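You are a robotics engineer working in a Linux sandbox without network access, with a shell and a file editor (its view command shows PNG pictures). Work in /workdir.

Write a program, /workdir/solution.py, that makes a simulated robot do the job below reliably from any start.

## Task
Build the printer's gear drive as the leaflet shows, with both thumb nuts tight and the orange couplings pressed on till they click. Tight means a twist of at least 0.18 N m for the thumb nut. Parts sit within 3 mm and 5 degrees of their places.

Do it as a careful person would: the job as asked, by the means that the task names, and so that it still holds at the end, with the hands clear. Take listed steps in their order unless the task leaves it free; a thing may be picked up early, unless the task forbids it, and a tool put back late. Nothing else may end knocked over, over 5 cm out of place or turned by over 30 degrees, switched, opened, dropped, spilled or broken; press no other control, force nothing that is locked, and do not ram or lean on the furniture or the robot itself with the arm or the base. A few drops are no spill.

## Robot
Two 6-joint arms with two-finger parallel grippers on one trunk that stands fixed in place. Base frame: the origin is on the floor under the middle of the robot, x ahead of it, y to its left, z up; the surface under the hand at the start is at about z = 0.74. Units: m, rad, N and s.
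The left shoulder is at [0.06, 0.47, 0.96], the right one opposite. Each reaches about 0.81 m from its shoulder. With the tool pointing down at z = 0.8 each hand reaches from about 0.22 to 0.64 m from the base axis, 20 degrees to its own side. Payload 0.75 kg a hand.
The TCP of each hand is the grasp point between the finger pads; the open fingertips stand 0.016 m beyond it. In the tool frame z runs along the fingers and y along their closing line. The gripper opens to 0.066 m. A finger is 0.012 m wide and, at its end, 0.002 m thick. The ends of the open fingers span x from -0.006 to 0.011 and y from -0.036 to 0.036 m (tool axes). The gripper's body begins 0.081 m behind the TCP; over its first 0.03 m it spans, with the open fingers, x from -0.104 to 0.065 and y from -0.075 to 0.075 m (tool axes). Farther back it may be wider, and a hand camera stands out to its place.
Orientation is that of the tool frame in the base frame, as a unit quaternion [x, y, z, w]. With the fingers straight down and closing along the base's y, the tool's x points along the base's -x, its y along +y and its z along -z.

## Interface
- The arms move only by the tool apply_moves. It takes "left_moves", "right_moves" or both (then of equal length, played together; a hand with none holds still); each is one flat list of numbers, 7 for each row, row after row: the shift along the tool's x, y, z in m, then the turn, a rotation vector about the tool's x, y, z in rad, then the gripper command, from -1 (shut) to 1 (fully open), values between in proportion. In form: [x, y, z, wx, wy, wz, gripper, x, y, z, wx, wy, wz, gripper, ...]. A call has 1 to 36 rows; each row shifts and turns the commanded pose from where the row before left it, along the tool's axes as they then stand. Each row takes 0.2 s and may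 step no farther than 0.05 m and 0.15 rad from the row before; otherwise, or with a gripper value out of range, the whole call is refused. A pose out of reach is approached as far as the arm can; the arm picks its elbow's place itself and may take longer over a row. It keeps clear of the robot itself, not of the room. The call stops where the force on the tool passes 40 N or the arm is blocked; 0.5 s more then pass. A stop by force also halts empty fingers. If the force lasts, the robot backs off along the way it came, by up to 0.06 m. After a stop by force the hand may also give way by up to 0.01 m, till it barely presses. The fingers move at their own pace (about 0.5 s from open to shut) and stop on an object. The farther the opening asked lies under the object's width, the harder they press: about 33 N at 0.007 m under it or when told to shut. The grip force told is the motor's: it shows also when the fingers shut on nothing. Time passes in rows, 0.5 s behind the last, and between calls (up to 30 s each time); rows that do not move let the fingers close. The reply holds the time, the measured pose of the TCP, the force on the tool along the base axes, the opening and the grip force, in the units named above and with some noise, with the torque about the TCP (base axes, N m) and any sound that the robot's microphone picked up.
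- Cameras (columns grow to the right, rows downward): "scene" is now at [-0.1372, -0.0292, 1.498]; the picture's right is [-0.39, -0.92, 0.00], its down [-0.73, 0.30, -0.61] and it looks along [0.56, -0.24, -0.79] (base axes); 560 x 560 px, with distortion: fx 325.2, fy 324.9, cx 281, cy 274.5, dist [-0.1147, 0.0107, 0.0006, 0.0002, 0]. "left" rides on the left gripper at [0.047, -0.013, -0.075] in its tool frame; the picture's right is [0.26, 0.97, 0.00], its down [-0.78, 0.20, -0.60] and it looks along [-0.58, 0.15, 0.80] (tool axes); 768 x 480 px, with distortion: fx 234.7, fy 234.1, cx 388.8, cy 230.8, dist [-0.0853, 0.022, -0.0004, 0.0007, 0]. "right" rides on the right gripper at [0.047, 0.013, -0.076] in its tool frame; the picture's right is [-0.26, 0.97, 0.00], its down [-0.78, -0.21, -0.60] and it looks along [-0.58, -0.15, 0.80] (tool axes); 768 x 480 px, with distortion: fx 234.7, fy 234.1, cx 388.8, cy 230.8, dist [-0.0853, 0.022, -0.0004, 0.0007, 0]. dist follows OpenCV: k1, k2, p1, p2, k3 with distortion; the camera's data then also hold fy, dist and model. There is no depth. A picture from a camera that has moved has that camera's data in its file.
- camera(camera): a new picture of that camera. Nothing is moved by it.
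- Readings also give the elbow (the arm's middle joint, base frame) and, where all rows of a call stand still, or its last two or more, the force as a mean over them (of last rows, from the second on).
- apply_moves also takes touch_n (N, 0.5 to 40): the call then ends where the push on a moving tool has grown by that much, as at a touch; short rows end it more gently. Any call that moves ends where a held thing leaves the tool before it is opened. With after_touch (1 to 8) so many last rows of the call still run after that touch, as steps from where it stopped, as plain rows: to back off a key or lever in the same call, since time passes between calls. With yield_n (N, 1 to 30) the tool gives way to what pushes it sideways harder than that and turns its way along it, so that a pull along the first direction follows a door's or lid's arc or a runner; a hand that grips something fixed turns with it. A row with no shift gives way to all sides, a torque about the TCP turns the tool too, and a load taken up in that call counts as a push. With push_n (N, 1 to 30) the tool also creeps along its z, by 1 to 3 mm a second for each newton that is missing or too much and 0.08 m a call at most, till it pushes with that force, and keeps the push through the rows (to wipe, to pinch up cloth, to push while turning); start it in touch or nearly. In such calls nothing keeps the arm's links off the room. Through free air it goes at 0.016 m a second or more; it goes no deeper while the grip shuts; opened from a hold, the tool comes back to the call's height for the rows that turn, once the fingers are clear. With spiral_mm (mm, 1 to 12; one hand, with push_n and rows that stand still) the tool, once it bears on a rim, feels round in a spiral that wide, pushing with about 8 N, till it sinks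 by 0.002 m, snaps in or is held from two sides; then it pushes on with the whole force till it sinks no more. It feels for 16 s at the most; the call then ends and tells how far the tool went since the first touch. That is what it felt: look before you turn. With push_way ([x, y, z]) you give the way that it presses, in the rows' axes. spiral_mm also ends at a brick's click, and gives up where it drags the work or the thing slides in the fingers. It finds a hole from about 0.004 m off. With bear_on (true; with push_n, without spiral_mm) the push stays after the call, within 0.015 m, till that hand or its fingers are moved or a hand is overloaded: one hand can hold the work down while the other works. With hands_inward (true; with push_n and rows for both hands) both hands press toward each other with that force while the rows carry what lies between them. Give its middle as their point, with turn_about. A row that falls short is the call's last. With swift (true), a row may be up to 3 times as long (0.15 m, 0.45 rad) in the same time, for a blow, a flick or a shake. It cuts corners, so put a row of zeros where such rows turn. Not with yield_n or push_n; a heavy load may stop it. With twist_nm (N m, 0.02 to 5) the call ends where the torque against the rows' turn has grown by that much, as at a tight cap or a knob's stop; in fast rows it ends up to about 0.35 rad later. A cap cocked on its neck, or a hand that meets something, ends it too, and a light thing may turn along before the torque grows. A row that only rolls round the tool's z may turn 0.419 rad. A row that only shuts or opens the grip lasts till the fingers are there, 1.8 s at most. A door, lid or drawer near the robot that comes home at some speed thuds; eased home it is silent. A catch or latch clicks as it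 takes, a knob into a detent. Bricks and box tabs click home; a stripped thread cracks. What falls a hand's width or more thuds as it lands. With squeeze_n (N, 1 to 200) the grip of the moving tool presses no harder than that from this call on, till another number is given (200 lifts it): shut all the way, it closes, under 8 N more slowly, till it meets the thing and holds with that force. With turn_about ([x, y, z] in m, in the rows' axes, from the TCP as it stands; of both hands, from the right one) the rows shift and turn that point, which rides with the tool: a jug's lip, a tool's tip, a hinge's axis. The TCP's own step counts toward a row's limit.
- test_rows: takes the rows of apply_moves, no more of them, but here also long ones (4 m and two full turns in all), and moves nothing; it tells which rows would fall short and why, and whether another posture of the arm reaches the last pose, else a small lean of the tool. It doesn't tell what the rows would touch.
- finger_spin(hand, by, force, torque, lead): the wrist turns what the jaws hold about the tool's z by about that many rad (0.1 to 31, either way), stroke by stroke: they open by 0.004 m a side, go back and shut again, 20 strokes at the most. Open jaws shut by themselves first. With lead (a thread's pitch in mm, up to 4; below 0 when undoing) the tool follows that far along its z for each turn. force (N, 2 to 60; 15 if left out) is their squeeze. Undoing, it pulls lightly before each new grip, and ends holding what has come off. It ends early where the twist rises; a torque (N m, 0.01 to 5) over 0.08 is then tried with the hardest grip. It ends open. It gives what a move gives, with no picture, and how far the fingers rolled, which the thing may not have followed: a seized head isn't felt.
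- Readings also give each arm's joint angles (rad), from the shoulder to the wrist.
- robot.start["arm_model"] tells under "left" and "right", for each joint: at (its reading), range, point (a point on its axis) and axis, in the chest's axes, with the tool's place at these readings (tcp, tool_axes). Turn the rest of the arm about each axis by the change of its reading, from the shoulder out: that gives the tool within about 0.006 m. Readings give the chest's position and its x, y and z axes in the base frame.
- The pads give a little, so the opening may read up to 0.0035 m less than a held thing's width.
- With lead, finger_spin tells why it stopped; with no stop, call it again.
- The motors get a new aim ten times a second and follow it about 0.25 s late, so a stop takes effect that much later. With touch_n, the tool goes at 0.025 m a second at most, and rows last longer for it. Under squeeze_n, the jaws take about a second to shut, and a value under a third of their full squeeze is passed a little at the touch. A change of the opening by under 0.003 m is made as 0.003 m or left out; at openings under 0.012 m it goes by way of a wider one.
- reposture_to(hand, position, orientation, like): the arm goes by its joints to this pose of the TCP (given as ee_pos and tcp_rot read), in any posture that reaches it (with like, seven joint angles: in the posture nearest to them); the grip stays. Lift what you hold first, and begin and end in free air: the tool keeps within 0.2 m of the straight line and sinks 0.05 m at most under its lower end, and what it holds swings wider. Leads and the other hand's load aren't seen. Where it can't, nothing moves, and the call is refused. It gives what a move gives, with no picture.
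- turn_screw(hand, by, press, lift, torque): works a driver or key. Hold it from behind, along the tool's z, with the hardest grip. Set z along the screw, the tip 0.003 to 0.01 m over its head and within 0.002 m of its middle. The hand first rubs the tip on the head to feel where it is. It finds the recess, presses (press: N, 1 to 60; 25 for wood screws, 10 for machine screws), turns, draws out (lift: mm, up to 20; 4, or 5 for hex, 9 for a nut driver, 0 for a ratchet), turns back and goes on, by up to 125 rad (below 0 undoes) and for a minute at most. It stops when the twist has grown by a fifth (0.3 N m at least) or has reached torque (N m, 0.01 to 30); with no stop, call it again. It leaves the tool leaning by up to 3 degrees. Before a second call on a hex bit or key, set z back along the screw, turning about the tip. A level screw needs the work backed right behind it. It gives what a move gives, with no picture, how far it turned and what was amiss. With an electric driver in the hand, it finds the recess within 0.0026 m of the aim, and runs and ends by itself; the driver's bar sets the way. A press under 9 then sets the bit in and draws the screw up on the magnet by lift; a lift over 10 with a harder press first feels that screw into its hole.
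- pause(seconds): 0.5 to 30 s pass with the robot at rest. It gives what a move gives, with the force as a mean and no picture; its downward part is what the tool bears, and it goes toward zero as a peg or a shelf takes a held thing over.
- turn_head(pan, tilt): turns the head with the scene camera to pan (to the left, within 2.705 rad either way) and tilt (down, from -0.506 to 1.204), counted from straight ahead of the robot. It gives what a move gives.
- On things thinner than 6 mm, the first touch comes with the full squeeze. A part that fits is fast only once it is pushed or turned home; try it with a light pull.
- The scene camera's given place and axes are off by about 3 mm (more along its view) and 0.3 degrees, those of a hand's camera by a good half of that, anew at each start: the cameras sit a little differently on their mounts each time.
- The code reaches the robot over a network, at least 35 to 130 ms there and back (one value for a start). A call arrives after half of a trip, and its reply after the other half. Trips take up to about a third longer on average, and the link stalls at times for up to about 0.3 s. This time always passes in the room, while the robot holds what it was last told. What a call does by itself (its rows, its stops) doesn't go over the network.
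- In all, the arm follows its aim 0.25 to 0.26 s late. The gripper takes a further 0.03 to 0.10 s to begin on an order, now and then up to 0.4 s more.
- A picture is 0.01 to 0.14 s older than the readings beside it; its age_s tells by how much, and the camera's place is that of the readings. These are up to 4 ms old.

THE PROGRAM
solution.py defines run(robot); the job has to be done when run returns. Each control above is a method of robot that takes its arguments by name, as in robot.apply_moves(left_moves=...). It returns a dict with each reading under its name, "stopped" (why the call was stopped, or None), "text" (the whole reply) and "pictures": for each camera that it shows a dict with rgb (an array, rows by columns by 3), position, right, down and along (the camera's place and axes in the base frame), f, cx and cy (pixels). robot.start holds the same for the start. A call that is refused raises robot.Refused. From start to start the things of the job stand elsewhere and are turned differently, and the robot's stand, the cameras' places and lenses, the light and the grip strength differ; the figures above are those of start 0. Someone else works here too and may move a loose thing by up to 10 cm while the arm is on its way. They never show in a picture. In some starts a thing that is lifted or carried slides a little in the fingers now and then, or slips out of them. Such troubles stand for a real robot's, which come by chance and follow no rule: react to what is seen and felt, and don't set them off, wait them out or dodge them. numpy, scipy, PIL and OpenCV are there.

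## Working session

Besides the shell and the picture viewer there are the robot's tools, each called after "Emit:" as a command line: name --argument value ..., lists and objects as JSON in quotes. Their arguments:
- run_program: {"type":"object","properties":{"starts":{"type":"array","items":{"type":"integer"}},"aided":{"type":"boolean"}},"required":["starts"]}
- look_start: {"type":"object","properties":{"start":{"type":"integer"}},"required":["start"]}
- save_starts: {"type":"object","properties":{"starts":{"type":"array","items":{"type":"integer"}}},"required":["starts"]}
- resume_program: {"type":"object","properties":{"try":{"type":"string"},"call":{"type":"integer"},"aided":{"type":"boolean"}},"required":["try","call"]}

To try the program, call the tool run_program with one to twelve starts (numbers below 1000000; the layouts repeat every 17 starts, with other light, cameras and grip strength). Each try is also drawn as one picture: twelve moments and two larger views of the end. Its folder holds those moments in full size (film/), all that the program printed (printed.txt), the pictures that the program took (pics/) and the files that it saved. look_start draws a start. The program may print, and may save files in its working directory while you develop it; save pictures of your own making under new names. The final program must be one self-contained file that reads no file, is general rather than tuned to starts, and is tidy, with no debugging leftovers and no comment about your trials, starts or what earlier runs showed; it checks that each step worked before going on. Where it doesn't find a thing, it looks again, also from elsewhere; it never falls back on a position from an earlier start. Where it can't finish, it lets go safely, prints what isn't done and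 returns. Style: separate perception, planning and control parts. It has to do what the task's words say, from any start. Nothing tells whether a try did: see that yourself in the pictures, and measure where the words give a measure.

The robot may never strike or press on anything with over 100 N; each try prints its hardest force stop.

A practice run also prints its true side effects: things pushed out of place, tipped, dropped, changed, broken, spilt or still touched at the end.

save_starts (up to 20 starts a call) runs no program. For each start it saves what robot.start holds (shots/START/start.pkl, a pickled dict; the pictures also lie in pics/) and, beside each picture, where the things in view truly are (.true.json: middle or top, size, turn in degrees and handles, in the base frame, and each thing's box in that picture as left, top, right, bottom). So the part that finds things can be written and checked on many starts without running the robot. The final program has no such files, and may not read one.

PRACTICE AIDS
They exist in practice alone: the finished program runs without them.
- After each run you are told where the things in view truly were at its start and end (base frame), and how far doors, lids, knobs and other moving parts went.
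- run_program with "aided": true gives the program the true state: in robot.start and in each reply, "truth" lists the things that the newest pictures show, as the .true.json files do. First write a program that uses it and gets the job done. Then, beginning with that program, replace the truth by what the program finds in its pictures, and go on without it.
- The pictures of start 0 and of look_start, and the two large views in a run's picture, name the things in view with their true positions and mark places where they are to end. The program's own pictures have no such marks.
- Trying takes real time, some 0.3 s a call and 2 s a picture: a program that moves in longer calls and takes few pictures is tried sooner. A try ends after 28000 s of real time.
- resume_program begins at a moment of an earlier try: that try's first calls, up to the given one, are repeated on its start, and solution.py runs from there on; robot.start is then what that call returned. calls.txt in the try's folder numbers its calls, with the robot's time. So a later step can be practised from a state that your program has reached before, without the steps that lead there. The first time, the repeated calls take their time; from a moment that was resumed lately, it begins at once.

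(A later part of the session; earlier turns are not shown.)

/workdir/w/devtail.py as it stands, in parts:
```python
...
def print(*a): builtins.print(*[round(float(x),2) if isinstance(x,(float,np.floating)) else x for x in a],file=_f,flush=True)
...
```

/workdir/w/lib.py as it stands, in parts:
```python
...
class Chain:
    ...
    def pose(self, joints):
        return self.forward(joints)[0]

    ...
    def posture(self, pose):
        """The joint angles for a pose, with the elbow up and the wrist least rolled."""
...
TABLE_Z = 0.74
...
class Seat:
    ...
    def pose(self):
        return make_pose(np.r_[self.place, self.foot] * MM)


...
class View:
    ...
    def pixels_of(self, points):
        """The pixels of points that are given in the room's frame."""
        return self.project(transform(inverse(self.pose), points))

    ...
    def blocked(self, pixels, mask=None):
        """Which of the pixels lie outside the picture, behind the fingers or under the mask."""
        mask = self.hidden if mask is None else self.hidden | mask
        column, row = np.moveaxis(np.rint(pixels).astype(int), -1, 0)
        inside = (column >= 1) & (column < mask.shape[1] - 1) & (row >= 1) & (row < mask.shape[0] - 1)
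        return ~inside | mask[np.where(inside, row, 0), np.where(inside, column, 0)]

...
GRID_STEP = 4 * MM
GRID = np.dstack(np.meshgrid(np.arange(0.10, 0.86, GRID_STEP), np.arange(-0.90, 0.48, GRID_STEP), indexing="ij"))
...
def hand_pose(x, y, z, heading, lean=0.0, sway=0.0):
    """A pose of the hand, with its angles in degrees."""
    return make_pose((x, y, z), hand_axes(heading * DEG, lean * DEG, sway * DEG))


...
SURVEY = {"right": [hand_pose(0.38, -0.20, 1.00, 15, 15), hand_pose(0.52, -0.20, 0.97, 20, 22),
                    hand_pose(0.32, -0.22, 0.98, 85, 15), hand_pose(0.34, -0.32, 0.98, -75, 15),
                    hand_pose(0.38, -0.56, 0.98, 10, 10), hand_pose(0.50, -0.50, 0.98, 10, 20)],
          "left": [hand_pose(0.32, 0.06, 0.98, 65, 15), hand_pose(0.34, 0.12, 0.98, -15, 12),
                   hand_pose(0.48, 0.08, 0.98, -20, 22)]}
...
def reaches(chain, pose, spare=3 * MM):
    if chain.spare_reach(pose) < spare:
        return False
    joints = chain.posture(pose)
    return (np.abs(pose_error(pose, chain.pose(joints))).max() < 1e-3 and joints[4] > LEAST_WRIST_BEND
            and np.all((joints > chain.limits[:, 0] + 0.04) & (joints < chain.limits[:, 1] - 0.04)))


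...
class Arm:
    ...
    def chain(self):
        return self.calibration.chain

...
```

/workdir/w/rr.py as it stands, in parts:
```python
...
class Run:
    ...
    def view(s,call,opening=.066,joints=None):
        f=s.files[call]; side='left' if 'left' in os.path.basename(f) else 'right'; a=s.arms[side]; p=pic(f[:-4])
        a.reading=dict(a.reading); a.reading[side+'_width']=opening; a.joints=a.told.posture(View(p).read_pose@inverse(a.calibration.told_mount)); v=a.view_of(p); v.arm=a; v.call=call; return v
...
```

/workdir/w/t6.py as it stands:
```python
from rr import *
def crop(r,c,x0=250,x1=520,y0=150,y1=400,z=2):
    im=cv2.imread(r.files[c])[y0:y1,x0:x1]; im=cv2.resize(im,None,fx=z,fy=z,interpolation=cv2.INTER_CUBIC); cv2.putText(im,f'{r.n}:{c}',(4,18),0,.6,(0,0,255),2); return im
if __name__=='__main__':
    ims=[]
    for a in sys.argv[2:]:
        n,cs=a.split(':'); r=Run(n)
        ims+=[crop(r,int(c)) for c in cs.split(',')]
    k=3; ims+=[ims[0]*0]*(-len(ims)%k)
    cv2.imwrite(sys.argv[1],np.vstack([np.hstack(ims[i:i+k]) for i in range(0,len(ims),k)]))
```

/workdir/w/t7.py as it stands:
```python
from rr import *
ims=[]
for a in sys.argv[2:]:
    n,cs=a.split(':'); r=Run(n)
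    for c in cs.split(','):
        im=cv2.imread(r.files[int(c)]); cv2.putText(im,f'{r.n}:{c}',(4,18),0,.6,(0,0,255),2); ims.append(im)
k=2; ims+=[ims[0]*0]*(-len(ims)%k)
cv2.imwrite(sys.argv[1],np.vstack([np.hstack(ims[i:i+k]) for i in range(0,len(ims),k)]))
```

```bash
cd /workdir; cat runs/025_start303/out.txt | sed "s/'size[^}]*'tilt'/tilt/g; s/'box[^}]*}//g" | cut -c1-200 | head -90
```

```text
MARK 484
cover 577.6
 take cover right [ 364. -208.] CoverGrip(turn=0, edge=0, lean=0.0) 577.6
   # 486
   cover 167 169 [  1.05  -0.09   0.    -0.    -0.01 -27.1 ]
   # 488
   cover 151 157 [ 0.31 -0.01  0.   -0.   -0.01 -0.76]
   at [-0.51  0.17 -0.21  0.92  2.67  3.91] [1.3 0.6 4.2]
   shut 55.8
   # 493
   cover 145 155 [-0.33 -0.2   0.46 -0.99 -0.78  0.22]
   # 496
   cover 113 155 [ 0.38  0.13 -0.11  0.62 -0.59 -0.65]
   plate 48 48 [ 0.62  0.24  0.21  0.09 -0.29 -0.92]
   # 498
   cover 132 155 [-0.24 -0.28 -0.15  0.11 -2.41  3.12]
   devplate 49 51 [-0.32  0.02 -0.09 -0.13  0.46  0.19]
   over [-2.96 -0.31 20.38 -4.07  2.67  4.74]
   over [ 0.12  1.71 17.84  3.77  3.48 -2.07]
   over [-0.75 -0.43 15.36  2.09 -3.55 -2.23]
   over [ 0.52 -0.45 14.37 -4.84  2.43 -1.42]
   lower 6.0 [-0.85 -0.35  7.55  2.02  1.84  5.23] [1.6 1.  2.9]
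   lower 0.0 [-0.14 -0.6   2.15  0.8  -3.24  2.79] [-6.4 -3.1  5.8]
   pushed [-0.16 -0.07  2.08  1.76 -0.12  0.13] [-1.8  0.3 17.3]
begin [-0.34 -0.28  2.29  1.37 -1.3   1.13] [-9.2 -5.  -1.4] 55.8
load [-0.42 -0.46  1.23 -0.5  -0.03  2.2 ] [ 0.2 -1.6  8.9] 55.8
  rub4 [ -0.55  -0.59   0.16 -10.26   9.48   1.36] [ 1.2 -0.5  6.9] 55.8
  rub4 [-1.61 -0.23  0.   -7.98 10.96  0.84] [-2.8 -3.2  6.1] 55.8
  rub4 [-0.8  -0.26 -0.25 -9.23  3.9   0.75] [ 1.2 -0.8  6.3] 55.8
  rub4 [-1.    0.09 -0.35 -4.89  3.99 -1.72] [10.8  5.1  9.3] 55.8
  twist [-0.98 -0.26 -0.33 -7.08  4.35  1.  ] [ 0.3 -1.6  5.6] 55.8
pushed [-0.98 -0.25 -0.33 -7.09  4.34 -1.  ] [ 4.2  0.8 10.7] 55.8
eased [-1.01 -0.18 -0.03 -8.31  3.45 -1.02] [-10.9  -5.6  -2.5] 55.8
   # 518
TRUTH [{'name': 'drive plate', 'centre': [0.475, -0.247, 0.778], tilt: 0, 'foot_top_z': [0.74, 0.816]}, {'name': 'gear cover', 'centre': [0.475, -0.247, 0.81], tilt: 0, 'foot_top_z': [0.804, 0.815]}]
up [-1.54  0.13  5.75  0.15 -1.69  2.22] [14.8  8.5 -7.1] 55.8
side [-2.    0.85  6.75  3.83  8.39 -1.02] [ 4.7  3.3 -7.2] 55.8
down [-1.86 -0.65  4.02  2.93 15.4  -0.03] [ 4.   0.9 -2.4] 55.8
eased [-1.86 -0.66  4.02  2.94 15.4   0.97] [-6.6 -4.4 -1.5] 55.8
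load [-1.67 -0.75  1.74 -0.73 14.42 -0.8 ] [5.8 1.8 8.2] 55.8
  rub6 [ -1.19  -3.51  -0.52 -16.64  13.07 -18.98] [ 4.   2.7 11.8] 55.8
  rub6 [ -1.51  -3.89  -0.86 -20.27  14.45 -16.42] [-10.   -6.2   5.6] 55.8
  rub6 [ -1.58  -4.02  -1.15 -20.65  14.25 -17.24] [-1.2 -1.6  6.2] 55.8
  rub6 [ -1.58  -3.2   -1.32 -14.79  11.4  -16.18] [-7.1 -3.8  5.2] 55.8
  twist [ -1.59  -3.24  -1.33 -17.17  16.49 -17.  ] [1.3 0.3 7.1] 55.8
pushed [ -1.53  -3.14  -1.38 -15.26  14.11 -16.98] [ 1.  -0.3 11.7] 55.8
eased [ -1.68  -3.5   -1.31 -16.22  12.38 -17.38] [-5.8 -3.5 -2.8] 55.8
   # 538
TRUTH [{'name': 'drive plate', 'centre': [0.471, -0.247, 0.778], tilt: 0, 'foot_top_z': [0.74, 0.816]}, {'name': 'gear cover', 'centre': [0.472, -0.246, 0.81], tilt: 1, 'foot_top_z': [0.804, 0.816]}]
up [ -2.14  -2.64   3.72  -4.96  -3.88 -13.6 ] [10.1  9.2 -5. ] 55.8
side [-1.86 -3.43  3.17 -5.84  6.12 -7.05] [ 7.9  3.6 -9.8] 55.8
down [ -0.7   -4.28   1.99 -11.03   9.83 -14.43] [ 9.2  2.3 -0.4] 55.8
eased [ -0.71  -4.18   1.99 -10.82   9.96 -14.51] [-9.  -5.8 -1.6] 55.8
load [ -1.14  -4.12   0.76 -15.72  10.87 -13.76] [4.7 2.1 8.8] 55.8
  rub4 [ -0.75  -4.81  -1.08 -27.85  16.65 -21.18] [2.7 0.6 5.6] 55.8
  rub4 [ -1.62  -4.86  -1.36 -21.62  13.84 -20.42] [ 1.2 -0.3  3.8] 55.8
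  rub4 [ -1.69  -6.08  -1.11 -28.91  15.53 -27.71] [-1.6 -0.4  3. ] 55.8
  rub4 [ -1.67  -4.87  -1.25 -19.26   9.95 -25.47] [-3.4 -2.2  2.3] 55.8
  twist [ -1.67  -5.52  -1.43 -25.56  12.72 -27.99] [ 1.2 -0.8  5.1] 55.8
pushed [ -1.67  -5.4   -1.44 -24.23  13.65 -28.11] [ 8.  5. 11.] 55.8
eased [ -1.76  -5.53  -1.43 -25.51  12.81 -29.86] [-6.9 -3.9 -1.9] 55.8
   # 557
TRUTH [{'name': 'drive plate', 'centre': [0.47, -0.247, 0.778], tilt: 0, 'foot_top_z': [0.74, 0.816]}, {'name': 'gear cover', 'centre': [0.47, -0.246, 0.81], tilt: 1, 'foot_top_z': [0.803, 0.816]}]
up [ -1.6   -3.08   2.93  -9.35  -4.79 -14.99] [-2.   2.5 -9.7] 55.8
side [  1.56   3.72   6.2   21.8  -22.94  37.3 ] [-0.7  7.8 -9.5] 55.8
down [  1.88   4.26   6.52  23.63 -22.06  41.46] [0.5 6.5 4. ] 55.8
eased [  1.51   4.4    6.93  22.03 -21.27  40.17] [-13.6  -8.7  -0.2] 55.8
load [  0.88   2.38   0.23   6.58 -19.85  37.26] [-1.  -1.   3.8] 55.8
  rub6 [  0.92  -2.35  -1.57 -12.8  -21.51  16.51] [1.6 1.1 6.3] 55.8
  rub6 [ -0.41  -1.31  -1.93  -5.69 -17.42  16.5 ] [-3.6 -1.3  3.4] 55.8
  rub6 [ -2.4   -4.02  -1.78  -7.83 -21.08  26.93] [-2.3  1.1  2.4] 55.8
  rub6 [ -3.52  -2.19  -2.06   1.65 -16.76  31.87] [2.  2.8 2.6] 55.8
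  twist [ -2.11  -2.36  -2.07  -2.62 -19.11  33.  ] [3.9 3.5 3.1] 55.8
pushed [ -2.12  -2.26  -2.07  -2.4  -19.    30.93] [-1.8 -0.5  6. ] 55.8
eased [ -2.22  -2.27  -2.07  -2.52 -19.    33.04] [-9.9 -5.7 -2.4] 55.8
   # 577
TRUTH [{'name': 'drive plate', 'centre': [0.473, -0.245, 0.778], tilt: 0, 'foot_top_z': [0.74, 0.816]}, {'name': 'gear cover', 'centre': [0.473, -0.246, 0.81], tilt: 0, 'foot_top_z': [0.804, 0.815]}]
up [-3.38 -3.04  3.63 -7.59 -2.1  25.76] [11.4  8.9 -9.8] 55.8
side [ -3.99  -3.02   4.98 -14.75  14.19  18.8 ] [ 12.3   3.5 -10. ] 55.8
down [ -4.07  -3.24   3.98 -14.61  24.3   12.44] [ 7.4 -0.9 -2.2] 55.8
eased [ -4.03  -3.53   3.97 -15.26  23.95  12.66] [-6.8 -3.3 -0.7] 55.8
load [ -3.32  -4.15   0.17 -21.84  21.05  17.37] [-3.7 -3.2  5.9] 55.8
  rub4 [ -2.89  -3.81  -1.71 -29.52  26.35  15.83] [4.5 1.3 5. ] 55.8
  rub4 [ -3.87  -3.89  -1.9  -26.97  26.46  16.99] [ 0.8 -1.9  3.3] 55.8
  rub4 [ -4.01  -4.68  -1.99 -31.49  27.12  12.96] [ 1.1 -0.9  6.3] 55.8
  rub4 [ -3.99  -4.21  -2.04 -28.12  24.01   9.08] [ 0.4 -1.4  3.1] 55.8
  twist [ -3.84  -4.39  -1.97 -31.8   26.68   9.54] [-4.2 -2.8  2.7] 55.8
pushed [ -3.79  -4.28  -2.05 -28.48  23.67   9.9 ] [ 2.3 -0.8  7.8] 55.8
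eased [ -3.87  -4.34  -2.04 -29.15  23.25   9.08] [-7.4 -5.6 -2.9] 55.8
   # 597
```

```bash
cd /workdir/runs; grep -n 'slid\|layout' 023_start308/out.txt | head -5; awk '/^thumb nut at the other end [0-9]/{f=1} f' 023_start308/out.txt | head -75 | grep -v '   #\|  lo \|locate' | cut -c1-150; echo; sed -n 372,398p 023_start302/out.txt | cut -c1-150
```

```text
22:layout [ 504.74 -170.25] 76.27 cover (array([ 368., -172.]), np.float64(-96.0)) 13 parts, least weight 0.4
24: slide [ -20. -110.] ['brass spacer', 'black gear']
62: slid [  0.04   1.09   0.     0.     0.   -15.93]
539:layout [ 507.34 -266.43] 67.54 cover None 3 parts, least weight 0.0
557:layout [ 507.22 -266.73] 67.53 cover None 3 parts, least weight 0.0
thumb nut at the other end 663.2
 pick left thumb nut [666.31  93.04] -31.99 42.0 41.66 398.1
   at [-0.25 -0.12 -0.66 -1.27 -5.34 -0.84] [-17.3  12.8   6.1]
   shut 24.8
   bare 181 181 0
   put [439.05 -54.77] [-0.85  0.24 -1.66] [-2.4  4.2  4.9] 24.8
 pick right thumb nut [440.95 -60.29] 46.71 0.0 25.0 665.1
   at [-0.47  0.17  0.17 -3.02  2.03 -3.2 ] [1.9 1.8 3.4]
   shut 24.8
   held [ 1.37  0.58 17.88] 31 32 [ 1.86 -0.22 17.86] 24 24 [ 1.89 -0.19 17.86]
   hold 24 24 [-0.01  0.07 -0.  ] 24.8
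   plate 169 180 [-0.29  0.04  0.23  0.32  2.01 -0.28]
   feel [ 0.85 -0.64 -0.5 ] [ 6.7  4.6 13.7]
   engage [ 0.2  -0.04 -3.1 ] [-13.5  -8.2  10.7]
   stroke 5.64 [-0.08 -0.78  5.53] [-13.7  -7.6  14.6] 0.06 24.8 False
   regrip [-1.49  0.85  2.98]
   regrip [0.71 0.96 2.64]
   devnut 24 24 [ 0.16  0.11 -0.  ] [ 2.46  0.31 17.67]
   stroke 4.78 [1.14 6.27 4.8 ] [8.1 5.8 6.1] 0.04 24.6 False
   regrip [ 1.13 -0.56  1.96]
   regrip [0.56 0.06 1.67]
   devnut 1 24 [ 2.83 -1.48  0.  ] [ 3.87  3.49 18.77]
   stroke 3.92 [4.49 0.87 3.97] [6.2 4.9 0.5] -0.03 24.2 False
   regrip [0.6  0.8  1.89]
   regrip [-0.18  0.27  0.85]
   devnut 4 24 [ 2.94 -0.46 -0.  ] [ 3.84  2.15 19.77]
   stroke 3.07 [3.04 1.6  2.95] [-10.3  -6.5  -0.1] 0.03 24.2 False
   regrip [ 0.68 -0.84  2.58]
   regrip [0.35 0.15 2.3 ]
   devnut 24 24 [-3.51  2.09 -0.  ] [-0.81 -2.23 17.96]
   stroke 2.21 [2.77 1.26 2.63] [-13.9  -8.3   0.4] 0.04 24.6 False
   regrip [-0.49 -0.38 -0.64]
   regrip [-0.49 -0.38 -0.64]
   devnut 24 24 [-3.1   1.58 -0.  ] [-1.64 -1.32 21.  ]
   stroke 1.35 [2.62 2.18 1.4 ] [-5.3 -2.8  0.7] 0.03 24.8 False
   regrip [-0.97 -0.38 -1.23]
   regrip [-0.97 -0.38 -1.23]
   devnut 20 24 [-3.94  1.58  0.  ] [-2.82 -2.19 21.44]
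   stroke 0.5 [3.69 2.98 0.7 ] [-4.8 -1.3  1.5] 0.08 24.2 False
   regrip [-0.59  0.03 -1.16]
   regrip [-0.59  0.03 -1.16]
   devnut 3 24 [ 1.92 -1.52  0.  ] [ 2.03  3.01 21.77]
   nip 1.39 0.17 24.2 [8.4 5.9 2. ]
   nip 1.41 0.26 24.2 [8.2 5.2 0.2]
   nip 1.45 0.24 24.2 [ 0.  -0.6  3.1]
   nip 1.48 0.31 24.2 [0.5 0.3 8.4]
   nip 1.51 0.36 24.2 [1.3 1.2 7.7]

   regrip [ 0.29  0.85 -0.79]
   # 486
   devnut 22 24 [-3.46 -0.43 -0.  ] [-0.51 -1.34 21.45]
   stroke 0.42 [2.22 0.74 0.45] [-3.3 -0.4 -1. ] 0.01 24.4 False
   regrip [ 0.34 -0.7  -1.12]
   regrip [ 0.34 -0.7  -1.12]
   # 491
   devnut 19 24 [-3.33 -0.77 -0.  ] [-0.35  0.68 21.82]
   nip 0.46 0.09 24.8 [ 0.6 -0.2  0.9]
   nip 0.49 0.18 24.8 [ 0.7 -1.1  1.4]
   nip 0.52 0.23 24.8 [-0.7 -0.7  0.4]
   nip 0.56 0.15 24.8 [0.4 0.  3.9]
   nip 0.91 0.1 24.1 [0.5 1.3 0.5]
   nip 0.92 0.27 24.1 [-1.5 -1.4 -1. ]
   nip 0.95 0.35 24.1 [3.2 0.2 5.5]
   nip 0.99 0.36 24.1 [-3.2 -0.5  4.7]
   nip 1.03 0.24 24.1 [-3.5 -1.4  9.1]
   nip 1.06 0.24 24.1 [-0.3 -0.3  9.4]
   nip 1.09 0.37 24.1 [ 0.4  0.4 11.1]
   nip 1.15 0.12 23.8 [-2.7  0.   6.8]
   nip 1.53 0.19 21.1 [-3.3 -1.   0.1]
   nip 1.59 -0.09 19.8 [-1.4 -0.2  0.3]
   nip 1.63 -0.05 17.2 [ 4.8  2.4 -0.6]
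   nip 1.67 -0.11 16.8 [-0.8  1.6 -0.8]
thumb nut at the pinion's end: the right arm stopped in row 4 (right hand): the held thing left the tool; the commanded pose is now the measured one
TROUBLE 655.5
   # 526
```

```bash
cd /workdir/runs; sed -n 500,524p 023_start308/out.txt | cut -c1-150; echo;  sed -n 398,450p 023_start302/out.txt | grep -v '#' | cut -c1-150; cd ../w; python3 t6.py a.png 023_start302:486,491,526 023_start308:$(sed -n 470,524p ../runs/023_start308/out.txt | grep '#' | awk '{print $2}' | tail -6 | paste -sd,)
```

```text
   nip 1.51 0.36 24.2 [1.3 1.2 7.7]
   nip 1.54 0.35 24.2 [-9.2 -6.  11. ]
   nip 1.58 0.33 24.2 [-1.8 -1.8  9.8]
   nip 1.62 0.39 24.2 [-5.4 -4.5 10.8]
   nip 1.64 0.38 24.2 [ 6.4  4.4 14.2]
   nip 1.68 0.33 24.2 [-6.3 -4.9  9.7]
   nip 1.71 0.39 24.2 [ 3.6  2.1 11.8]
   nip 1.78 0.16 23.9 [ 2.5  1.1 11.3]
   nip 1.8 0.22 23.9 [-6.8 -4.5  8.7]
   nip 1.85 0.05 23.5 [3.3 2.6 9.5]
   nip 1.94 0.24 20.7 [-7.8 -5.3  0. ]
   nip 1.96 0.47 20.7 [3.1 2.1 3.4]
   nip 2.03 0.16 18.6 [-6.6 -2.7  5.1]
   nip 2.08 -0.03 17.7 [3.5 4.  4.6]
   nip 2.19 0.02 0.0 [-10.   -5.5  -1.9]
   nip 2.22 0.06 0.0 [ 2.1  3.9 -0.5]
   nip 2.26 0.09 0.0 [-2.8 -1.5 -0.7]
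   nip 2.29 0.08 0.0 [7.  6.7 0.4]
   stroke -0.36 [18.13  6.69  3.02] [ 2.5  1.5 -1.2] 0.05 0.0 False
   regrip [  2.72 -16.31  -4.94]
   regrip [-2.45 -2.88 -4.74]
   # 684
   devnut 9 24 [-2.16  2.44 -0.  ] [ 2.04 -3.56 22.87]
thumb nut at the other end: the nut came off its stud
TROUBLE 848.8

   plate 173 179 [-2.99 -0.16 -0.14 -3.23 -3.3   1.51]
   plate 125 131 [ 0.58 -0.23 -0.3  -2.59  4.07 -1.33]
   search thumb nut [ 184. -368.] 0.46
layout [ 492.26 -274.42] 87.01 cover None 4 parts, least weight 0.0
thumb nut at the pinion's end 703.7
   plate 118 123 [-0.2  -0.05 -0.18  0.12 -0.21  0.62]
   at [ 0.3  -0.2   0.23  0.47 -4.65  0.78] [ 8.3  1.6 -4.4]
   shut 24.8
   nip 0.37 -0.03 24.8 [ 3.9 -0.1  0.5]
   nip 0.38 0.17 24.8 [4.3 0.  1.3]
   nip 0.42 0.11 24.4 [4.5 0.3 0.7]
   nip 0.46 0.19 24.4 [-4.4 -1.3  0. ]
   nip 0.49 0.2 24.4 [-0.6 -0.9 -0.4]
   nip 0.51 0.36 24.4 [ 4.3 -0.3  1.6]
   nip 0.54 0.39 24.4 [-2.8 -1.   0.7]
   nip 0.57 0.32 24.4 [-2.6 -1.5  5. ]
   nip 0.61 0.48 24.4 [-1.7 -0.6  9.8]
   nip 0.63 0.45 24.4 [-0.9 -0.8  8.4]
   stroke 1.95 [ 0.1  -0.02  1.32] [-0.9 -0.8  8.4] 0.45 24.4 True
   plate 122 125 [ 0.45 -0.27 -0.03 -0.19  0.14 -0.59]
MARK 575
thumb nut at the other end 731.0
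 pick right thumb nut [ 471.09 -537.44] -39.5 0.0 14.16 731.0
   locate 1 64 64 24 24 0.86 0.53 [0.03 0.51] [-0.23  0.43] [-0.04 -0.05 -0.04]
   at [-0.12 -0.12  0.58 -0.89  1.47 -1.16] [2.7 0.1 4.8]
   shut 24.8
   held [ 1.26  0.31 18.68] 29 32 [ 1.8  -0.17 18.52] 24 24 [ 1.97 -0.1  18.52]
   hold 24 24 [-0.    0.01  0.  ] 24.8
   plate 153 182 [-0.15  0.21  0.1   0.14 -0.05  0.07]
      lo [ 1.69 -0.57  6.33] 1.1 [1.5 0.1 4.4]
      lo [ 0.56 -0.37  2.65] 0.0 [-3.5 -1.9  2.4]
      lo [-0.3   0.24  0.58] 0.44 [ 0.7 -0.3  4.5]
      lo [-0.31  0.53 -0.41] 1.94 [-9.1 -6.7  6.2]
      lo [ 0.28 -0.47 -0.46] 4.39 [-3.1 -1.1 10.4]
      lo [ 0.78 -1.   -0.5 ] 6.86 [-1.  -1.4 10.9]
      lo [ 0.87 -1.08 -0.68] 9.17 [-7.4 -5.6 12.4]
   feel [ 0.87 -1.08 -0.68] [-7.4 -5.6 12.4]
```

View /workdir/w/a.png

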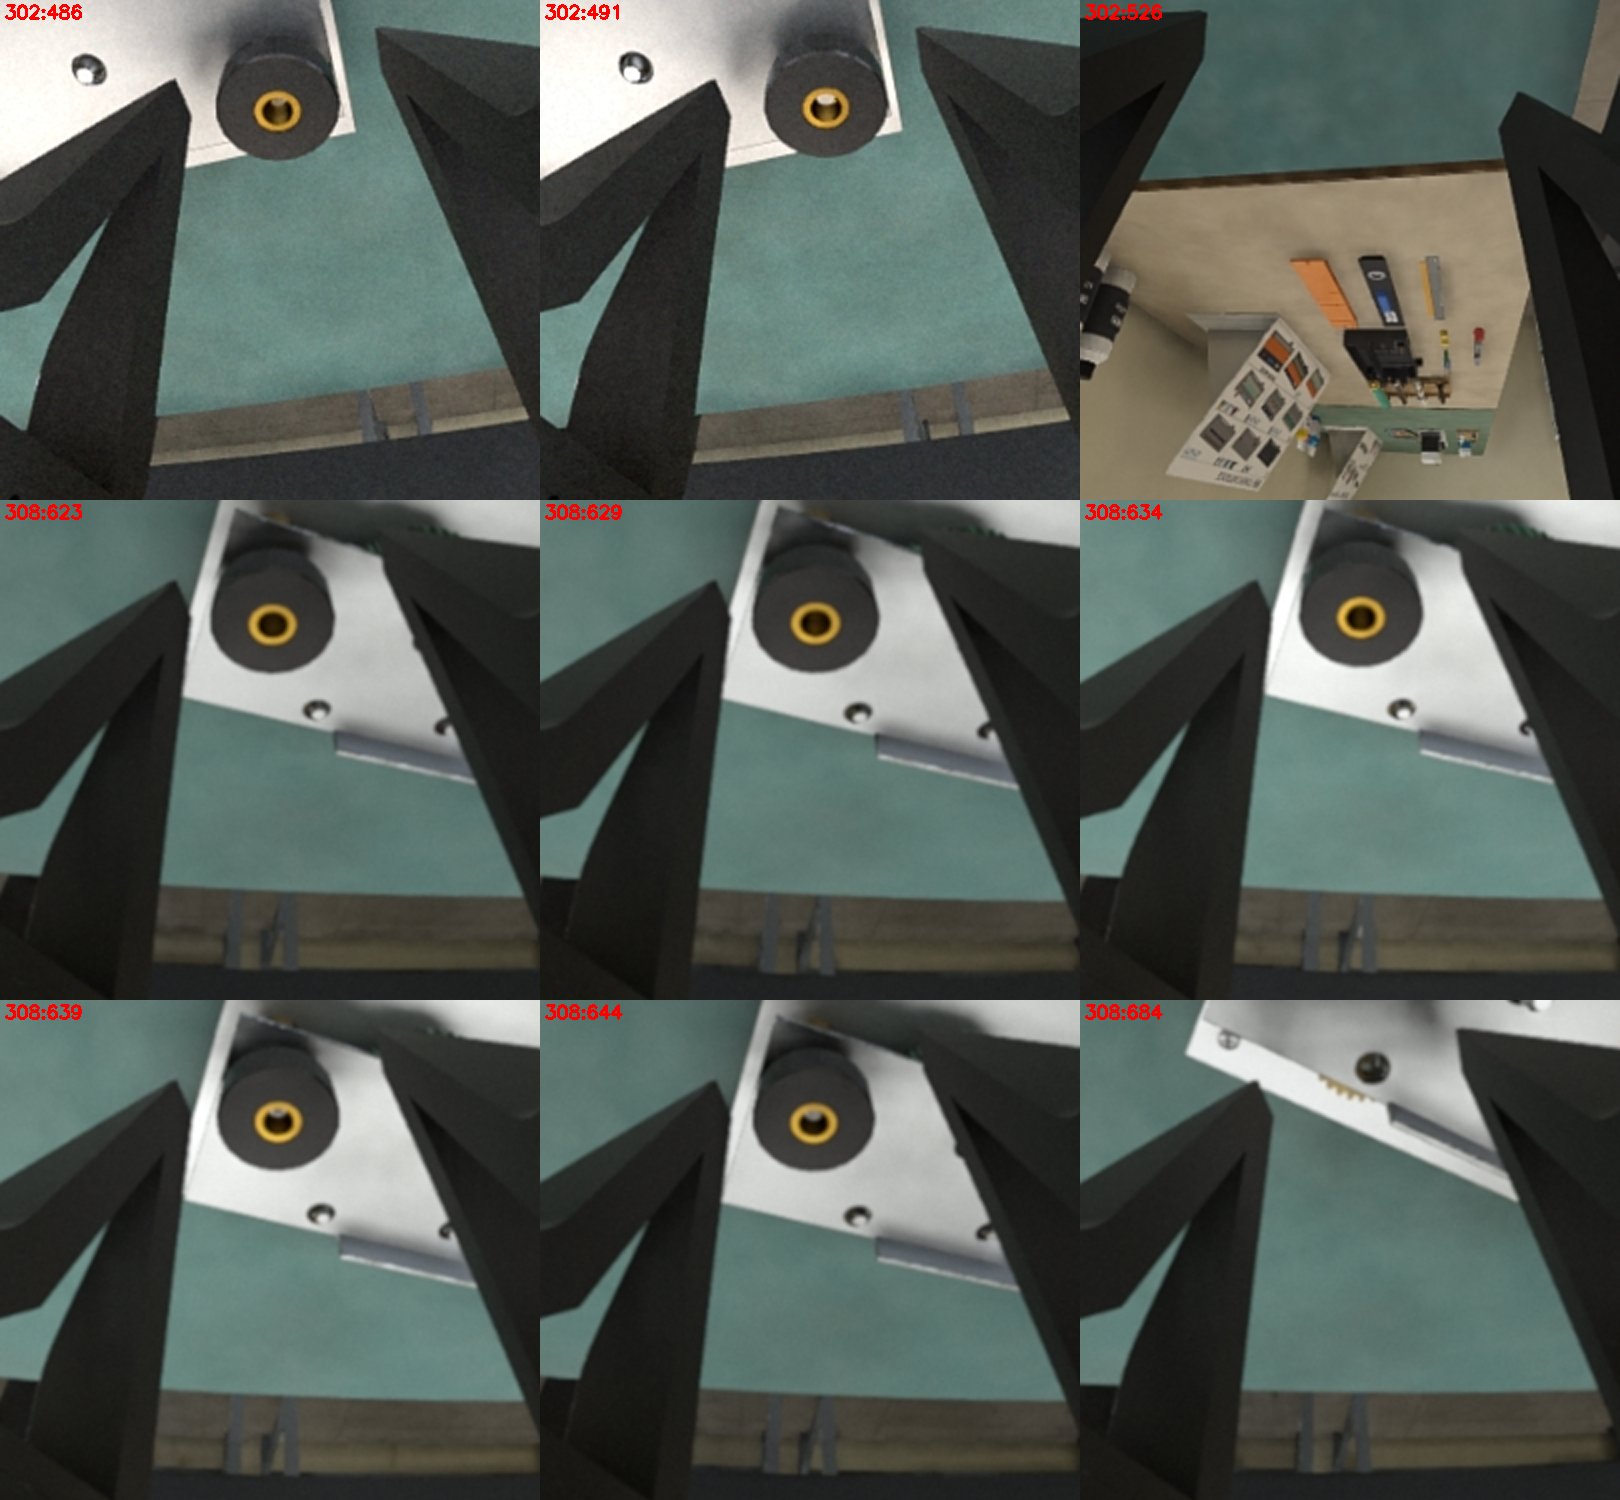

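```bash
cd /workdir/w; sed -n 180,200p ../runs/023_start303/out.txt | grep -v '#' | cut -c1-150; sed -n 244,268p ../runs/023_start303/calls.txt | paste -sd' '; python3 t7.py a.png 023_start303:246,257,268,298
```

```text
   plate 307 309 [ 0.71  0.77  0.3   0.08 -1.51 -7.83]
   plate 238 240 [-0.14  0.59  0.37 -3.25 -1.76 -1.34]
layout [ 477.25 -244.78] -99.53 cover (array([ 364., -208.]), np.float64(84.0)) 9 parts, least weight 0.34
white gear 357.5
 pick right white gear [351.01  12.7 ] 58.55 0.0 46.27 357.5
   locate 1 46 83 24 24 0.98 0.29 [0.64 2.65] [-0.03 -0.07] [-0.11  0.13  0.1 ]
   at [-1.09 -0.53 -0.95 -2.98  1.7  -4.25] [ 3.5  6.6 -1.6]
   shut 11.9
244 293.9 s apply_moves 245 296.7 s apply_moves 246 296.9 s camera 247 297.8 s apply_moves 248 298.6 s apply_moves 249 299.5 s apply_moves 250 300.3 s apply_moves 251 301.2 s apply_moves 252 302.0 s apply_moves 253 303.0 s apply_moves 254 304.0 s apply_moves 255 304.9 s apply_moves 256 308.1 s apply_moves 257 308.3 s camera 258 310.1 s apply_moves 259 311.0 s apply_moves 260 312.1 s apply_moves 261 312.9 s apply_moves 262 313.8 s apply_moves 263 314.8 s apply_moves 264 316.0 s apply_moves 265 321.1 s apply_moves 266 321.2 s camera 267 324.9 s apply_moves 268 325.1 s camera
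```

View /workdir/w/a.png

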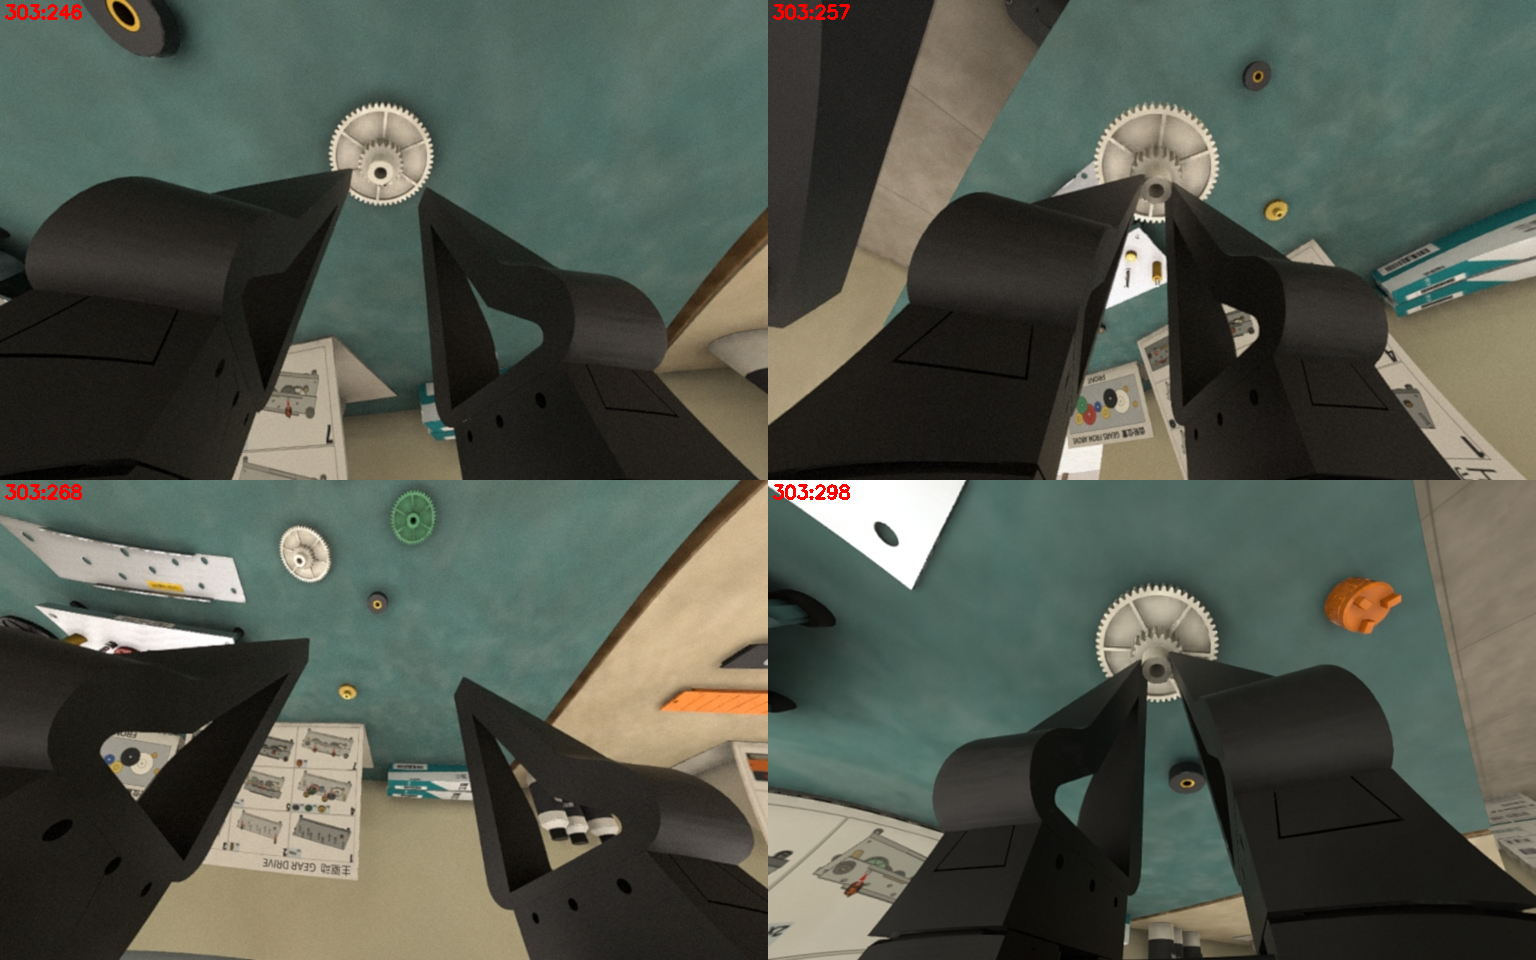

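```bash
cd /workdir/w; grep -n 'search\|layout' ../runs/023_start306/out.txt | head -8 | cut -c1-150; cat > cov.py <<'E'
from rr import *
r=Run('023_start306')
def fake(side,pose):
    c=3 if side=='right' else 28
    v=r.view(c); v.pose=pose@v.arm.calibration.mount; return v
def cover(S):
    tot=np.zeros(GRID.shape[:2]); near=np.zeros(GRID.shape[:2])
    pts=np.dstack([GRID,np.full(GRID.shape[:2],TABLE_Z)])
    for side,poses in S.items():
        for p in poses:
            v=fake(side,p); s=pts-v.pose[:3,3]
            ok=~v.blocked(v.pixels_of(pts))&(np.hypot(s[...,0],s[...,1])<-1.8*s[...,2]); ok=ndimage.binary_erosion(ok,iterations=5,border_value=1); tot+=ok
            ch=r.arms[side].chain
            if not reaches(ch,p): print('unreach',side,p[:3,3])
    return tot
def draw(tot):
    col=np.array([(0,0,200),(0,160,255),(0,220,220),(0,200,0),(0,120,0)],np.uint8); im=col[np.minimum(tot,4).astype(int)]
    im=cv2.resize(im,None,fx=2,fy=2,interpolation=cv2.INTER_NEAREST); px=lambda p:tuple(int(v) for v in ((np.asarray(p)[:2]-GRID[0,0])/GRID_STEP*2)[::-1])
    cv2.rectangle(im,px((.2,-.72)),px((.69,.34)),(255,255,255))
    for x in(.3,.4,.5,.6): cv2.line(im,px((x,-.72)),px((x,.34)),(0,0,0))
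    for y in np.arange(-.7,.35,.1): cv2.line(im,px((.2,y)),px((.69,y)),(255,255,255) if abs(y)<.01 else(0,0,0))
    return np.ascontiguousarray(im[::-1,::-1])
if __name__=='__main__':
    S2={k:list(v) for k,v in SURVEY.items()}
    S2['right']+=[hand_pose(0.27,-0.52,1.0,0,0),hand_pose(0.26,-0.22,1.0,45,0)]
    S2['left']+=[hand_pose(0.26,0.22,1.0,-40,0)]
    cv2.imwrite('a.png',np.hstack([draw(cover(SURVEY)),draw(cover(S2))]))
E
python3 cov.py
```

```text
22:layout [ 464.12 -284.24] -77.81 cover (array([ 324., -264.]), np.float64(-87.0)) 13 parts, least weight 0.08
161:   search thumb nut [ 620. -892.] 0.47
162:layout [ 463.54 -284.08] -78.2 cover (array([ 324., -264.]), np.float64(-87.0)) 9 parts, least weight 0.0
442:   search thumb nut [ 620. -892.] 0.47
443:layout [ 463.04 -283.51] -77.86 cover None 3 parts, least weight 0.0
460:   search thumb nut [ 628. -892.] 0.49
461:layout [ 463.31 -283.33] -77.86 cover None 3 parts, least weight 0.0
478:   search thumb nut [ 620. -892.] 0.47
```

View /workdir/w/a.png

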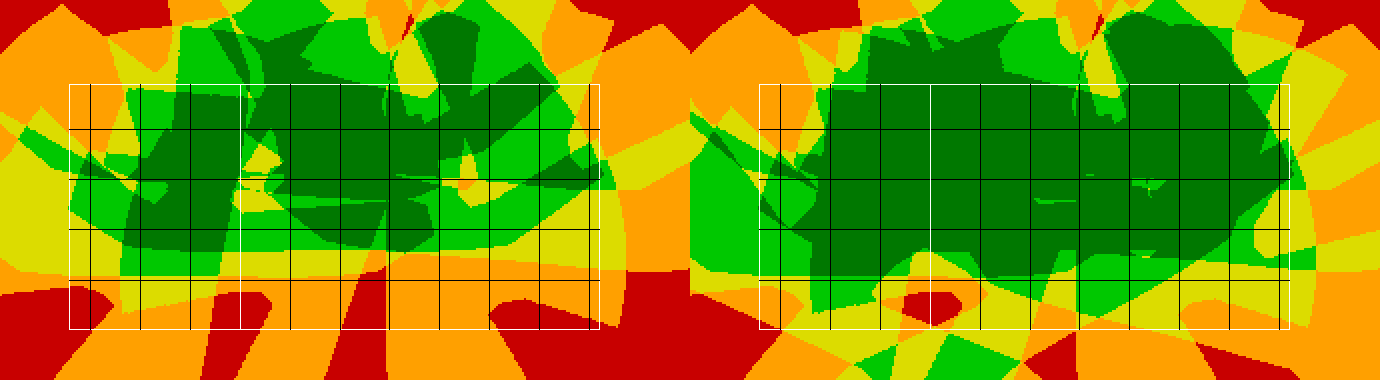

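```bash
cd /workdir/w; cat > cov2.py <<'E'
from cov import *
S2={k:list(v) for k,v in SURVEY.items()}
S2['right']+=[hand_pose(0.30,-0.55,.98,0,-5),hand_pose(0.30,-0.25,.98,0,-5)]
S2['left']+=[hand_pose(0.30,0.0,.98,0,-5),hand_pose(0.30,0.22,.98,0,-5)]
S3={k:list(v) for k,v in SURVEY.items()}
S3['right']+=[hand_pose(0.30,-0.55,1.,0,0),hand_pose(0.30,-0.25,1.,0,0)]
S3['left']+=[hand_pose(0.30,0.0,1.,0,0),hand_pose(0.30,0.22,1.,0,0)]
cv2.imwrite('a.png',np.hstack([draw(cover(S2)),draw(cover(S3))]))
for s in S2:
    for p in S2[s]: print(s,p[:3,3],r.arms[s].chain.posture(p).round(2))
E
python3 cov2.py; cat pl.py
```

```text
right [ 0.38 -0.2   1.  ] [ 0.78  0.07  1.71 -0.19  1.13  0.53]
right [ 0.52 -0.2   0.97] [ 0.58  0.38  1.4  -0.15  0.99  0.23]
right [ 0.32 -0.22  0.98] [ 0.68 -0.07  1.95  0.16  1.09 -0.92]
right [ 0.34 -0.32  0.98] [ 0.67 -0.04  1.91 -0.3   1.37  2.  ]
right [ 0.38 -0.56  0.98] [-0.3  -0.15  2.02  0.04  1.12 -0.55]
right [ 0.5  -0.5   0.98] [-0.09  0.09  1.77  0.06  0.95 -0.36]
right [ 0.3  -0.55  0.98] [-0.28 -0.26  2.12 -0.08  1.36 -0.31]
right [ 0.3  -0.25  0.98] [ 0.73 -0.03  1.88  0.01  1.36  0.68]
left [0.32 0.06 0.98] [ 1.11  0.58  1.02 -0.24  1.68  2.3 ]
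left [0.34 0.12 0.98] [ 0.98  0.21  1.59 -0.18  1.16  0.83]
left [0.48 0.08 0.98] [ 0.83  0.53  1.13 -0.22  1.12  0.59]
left [0.3  0.   0.98] [1.09 0.68 0.82 0.04 1.66 1.16]
left [0.3  0.22 0.98] [0.8  0.02 1.82 0.03 1.33 0.85]
import sys; sys.path.insert(0,'/workdir/w')
from lm import *
KN={k.name:k for k in KINDS}
def getlay(k):
    ch,plate,cover,parts,foreign=pickle.load(open(f'/workdir/w/lay{k}.pkl','rb'))
    return ch,Layout(plate,cover,[Part(KN[n],p) for n,p in parts],[],False,foreign)
def sim(k):
    t0=time.time(); ch,L=getlay(k); out=[]; im,px=draw(L)
    def transfer(p,lane=()):
        T=plan_transfer(ch,L,p,lane)
        if T is None: out.append(f'!!{p.kind.name[:5]}{p.place}'); cv2.circle(im,px(p.place),12,(255,0,255),2); return
        out.append(f'{p.kind.name[:5]}:{T.side[0]}{T.take.lean/DEG:.0f}/{T.take.clearance/MM:.0f}'); cv2.arrowedLine(im,px(p.place),px(T.spot),(255,0,0) if T.side=='left' else (0,160,0),1); p.place=T.spot[:2]
    if 1:
        r=plan_slide(ch,L)
        if r is None: out.append('!!noslide')
        elif r[0]:
            lane,way=r
            for p in way: transfer(p,lane)
            out.append(f'SLIDE{(lane[-1]-L.plate)[:2,3]*100}'); L.plate=lane[-1]
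            cv2.polylines(im,[np.array([px(p) for p in transform(L.plate,[(a*.13,b*.055,0) for a,b in((1,1),(1,-1),(-1,-1),(-1,1))])])],True,(0,140,255),1)
    st=[]
    for seat in ALL_SEATS:
        if seat is NUT_SEATS[0]: L.cover=None; L.covered=True
        c=[(p,best_stance(ch['right'],L,p.kind,p.pose[:3,3],[0],[p])) for p in L.parts if p.kind is seat.kind]
        p,s=max(c,key=lambda o:o[1].clearance if o[1] else -1)
        if not has_room(s): transfer(p)
        elif s.clearance<.008: out.append(f'({p.kind.name[:5]} {s.clearance/MM:.0f})')
        s=seat_stance(ch['right'],L,seat); st.append(f'{wrap(s.heading-yaw_of(L.plate)-np.pi/2)/DEG:.0f}/{s.clearance/MM:.0f}' if s else '!!')
        L.parts.remove(p); L.filled.append(seat)
    print(k,' '.join(out),' '.join(st) if '!!' in st else '',round(time.time()-t0,1)); cv2.putText(im,str(k),(3,14),0,.5,(0,200,0),2); return im
if __name__=='__main__': mont([sim(k) for k in (map(int,sys.argv[1:]) if sys.argv[1:] else range(17))],'/workdir/w/a.png',cols=4)
```

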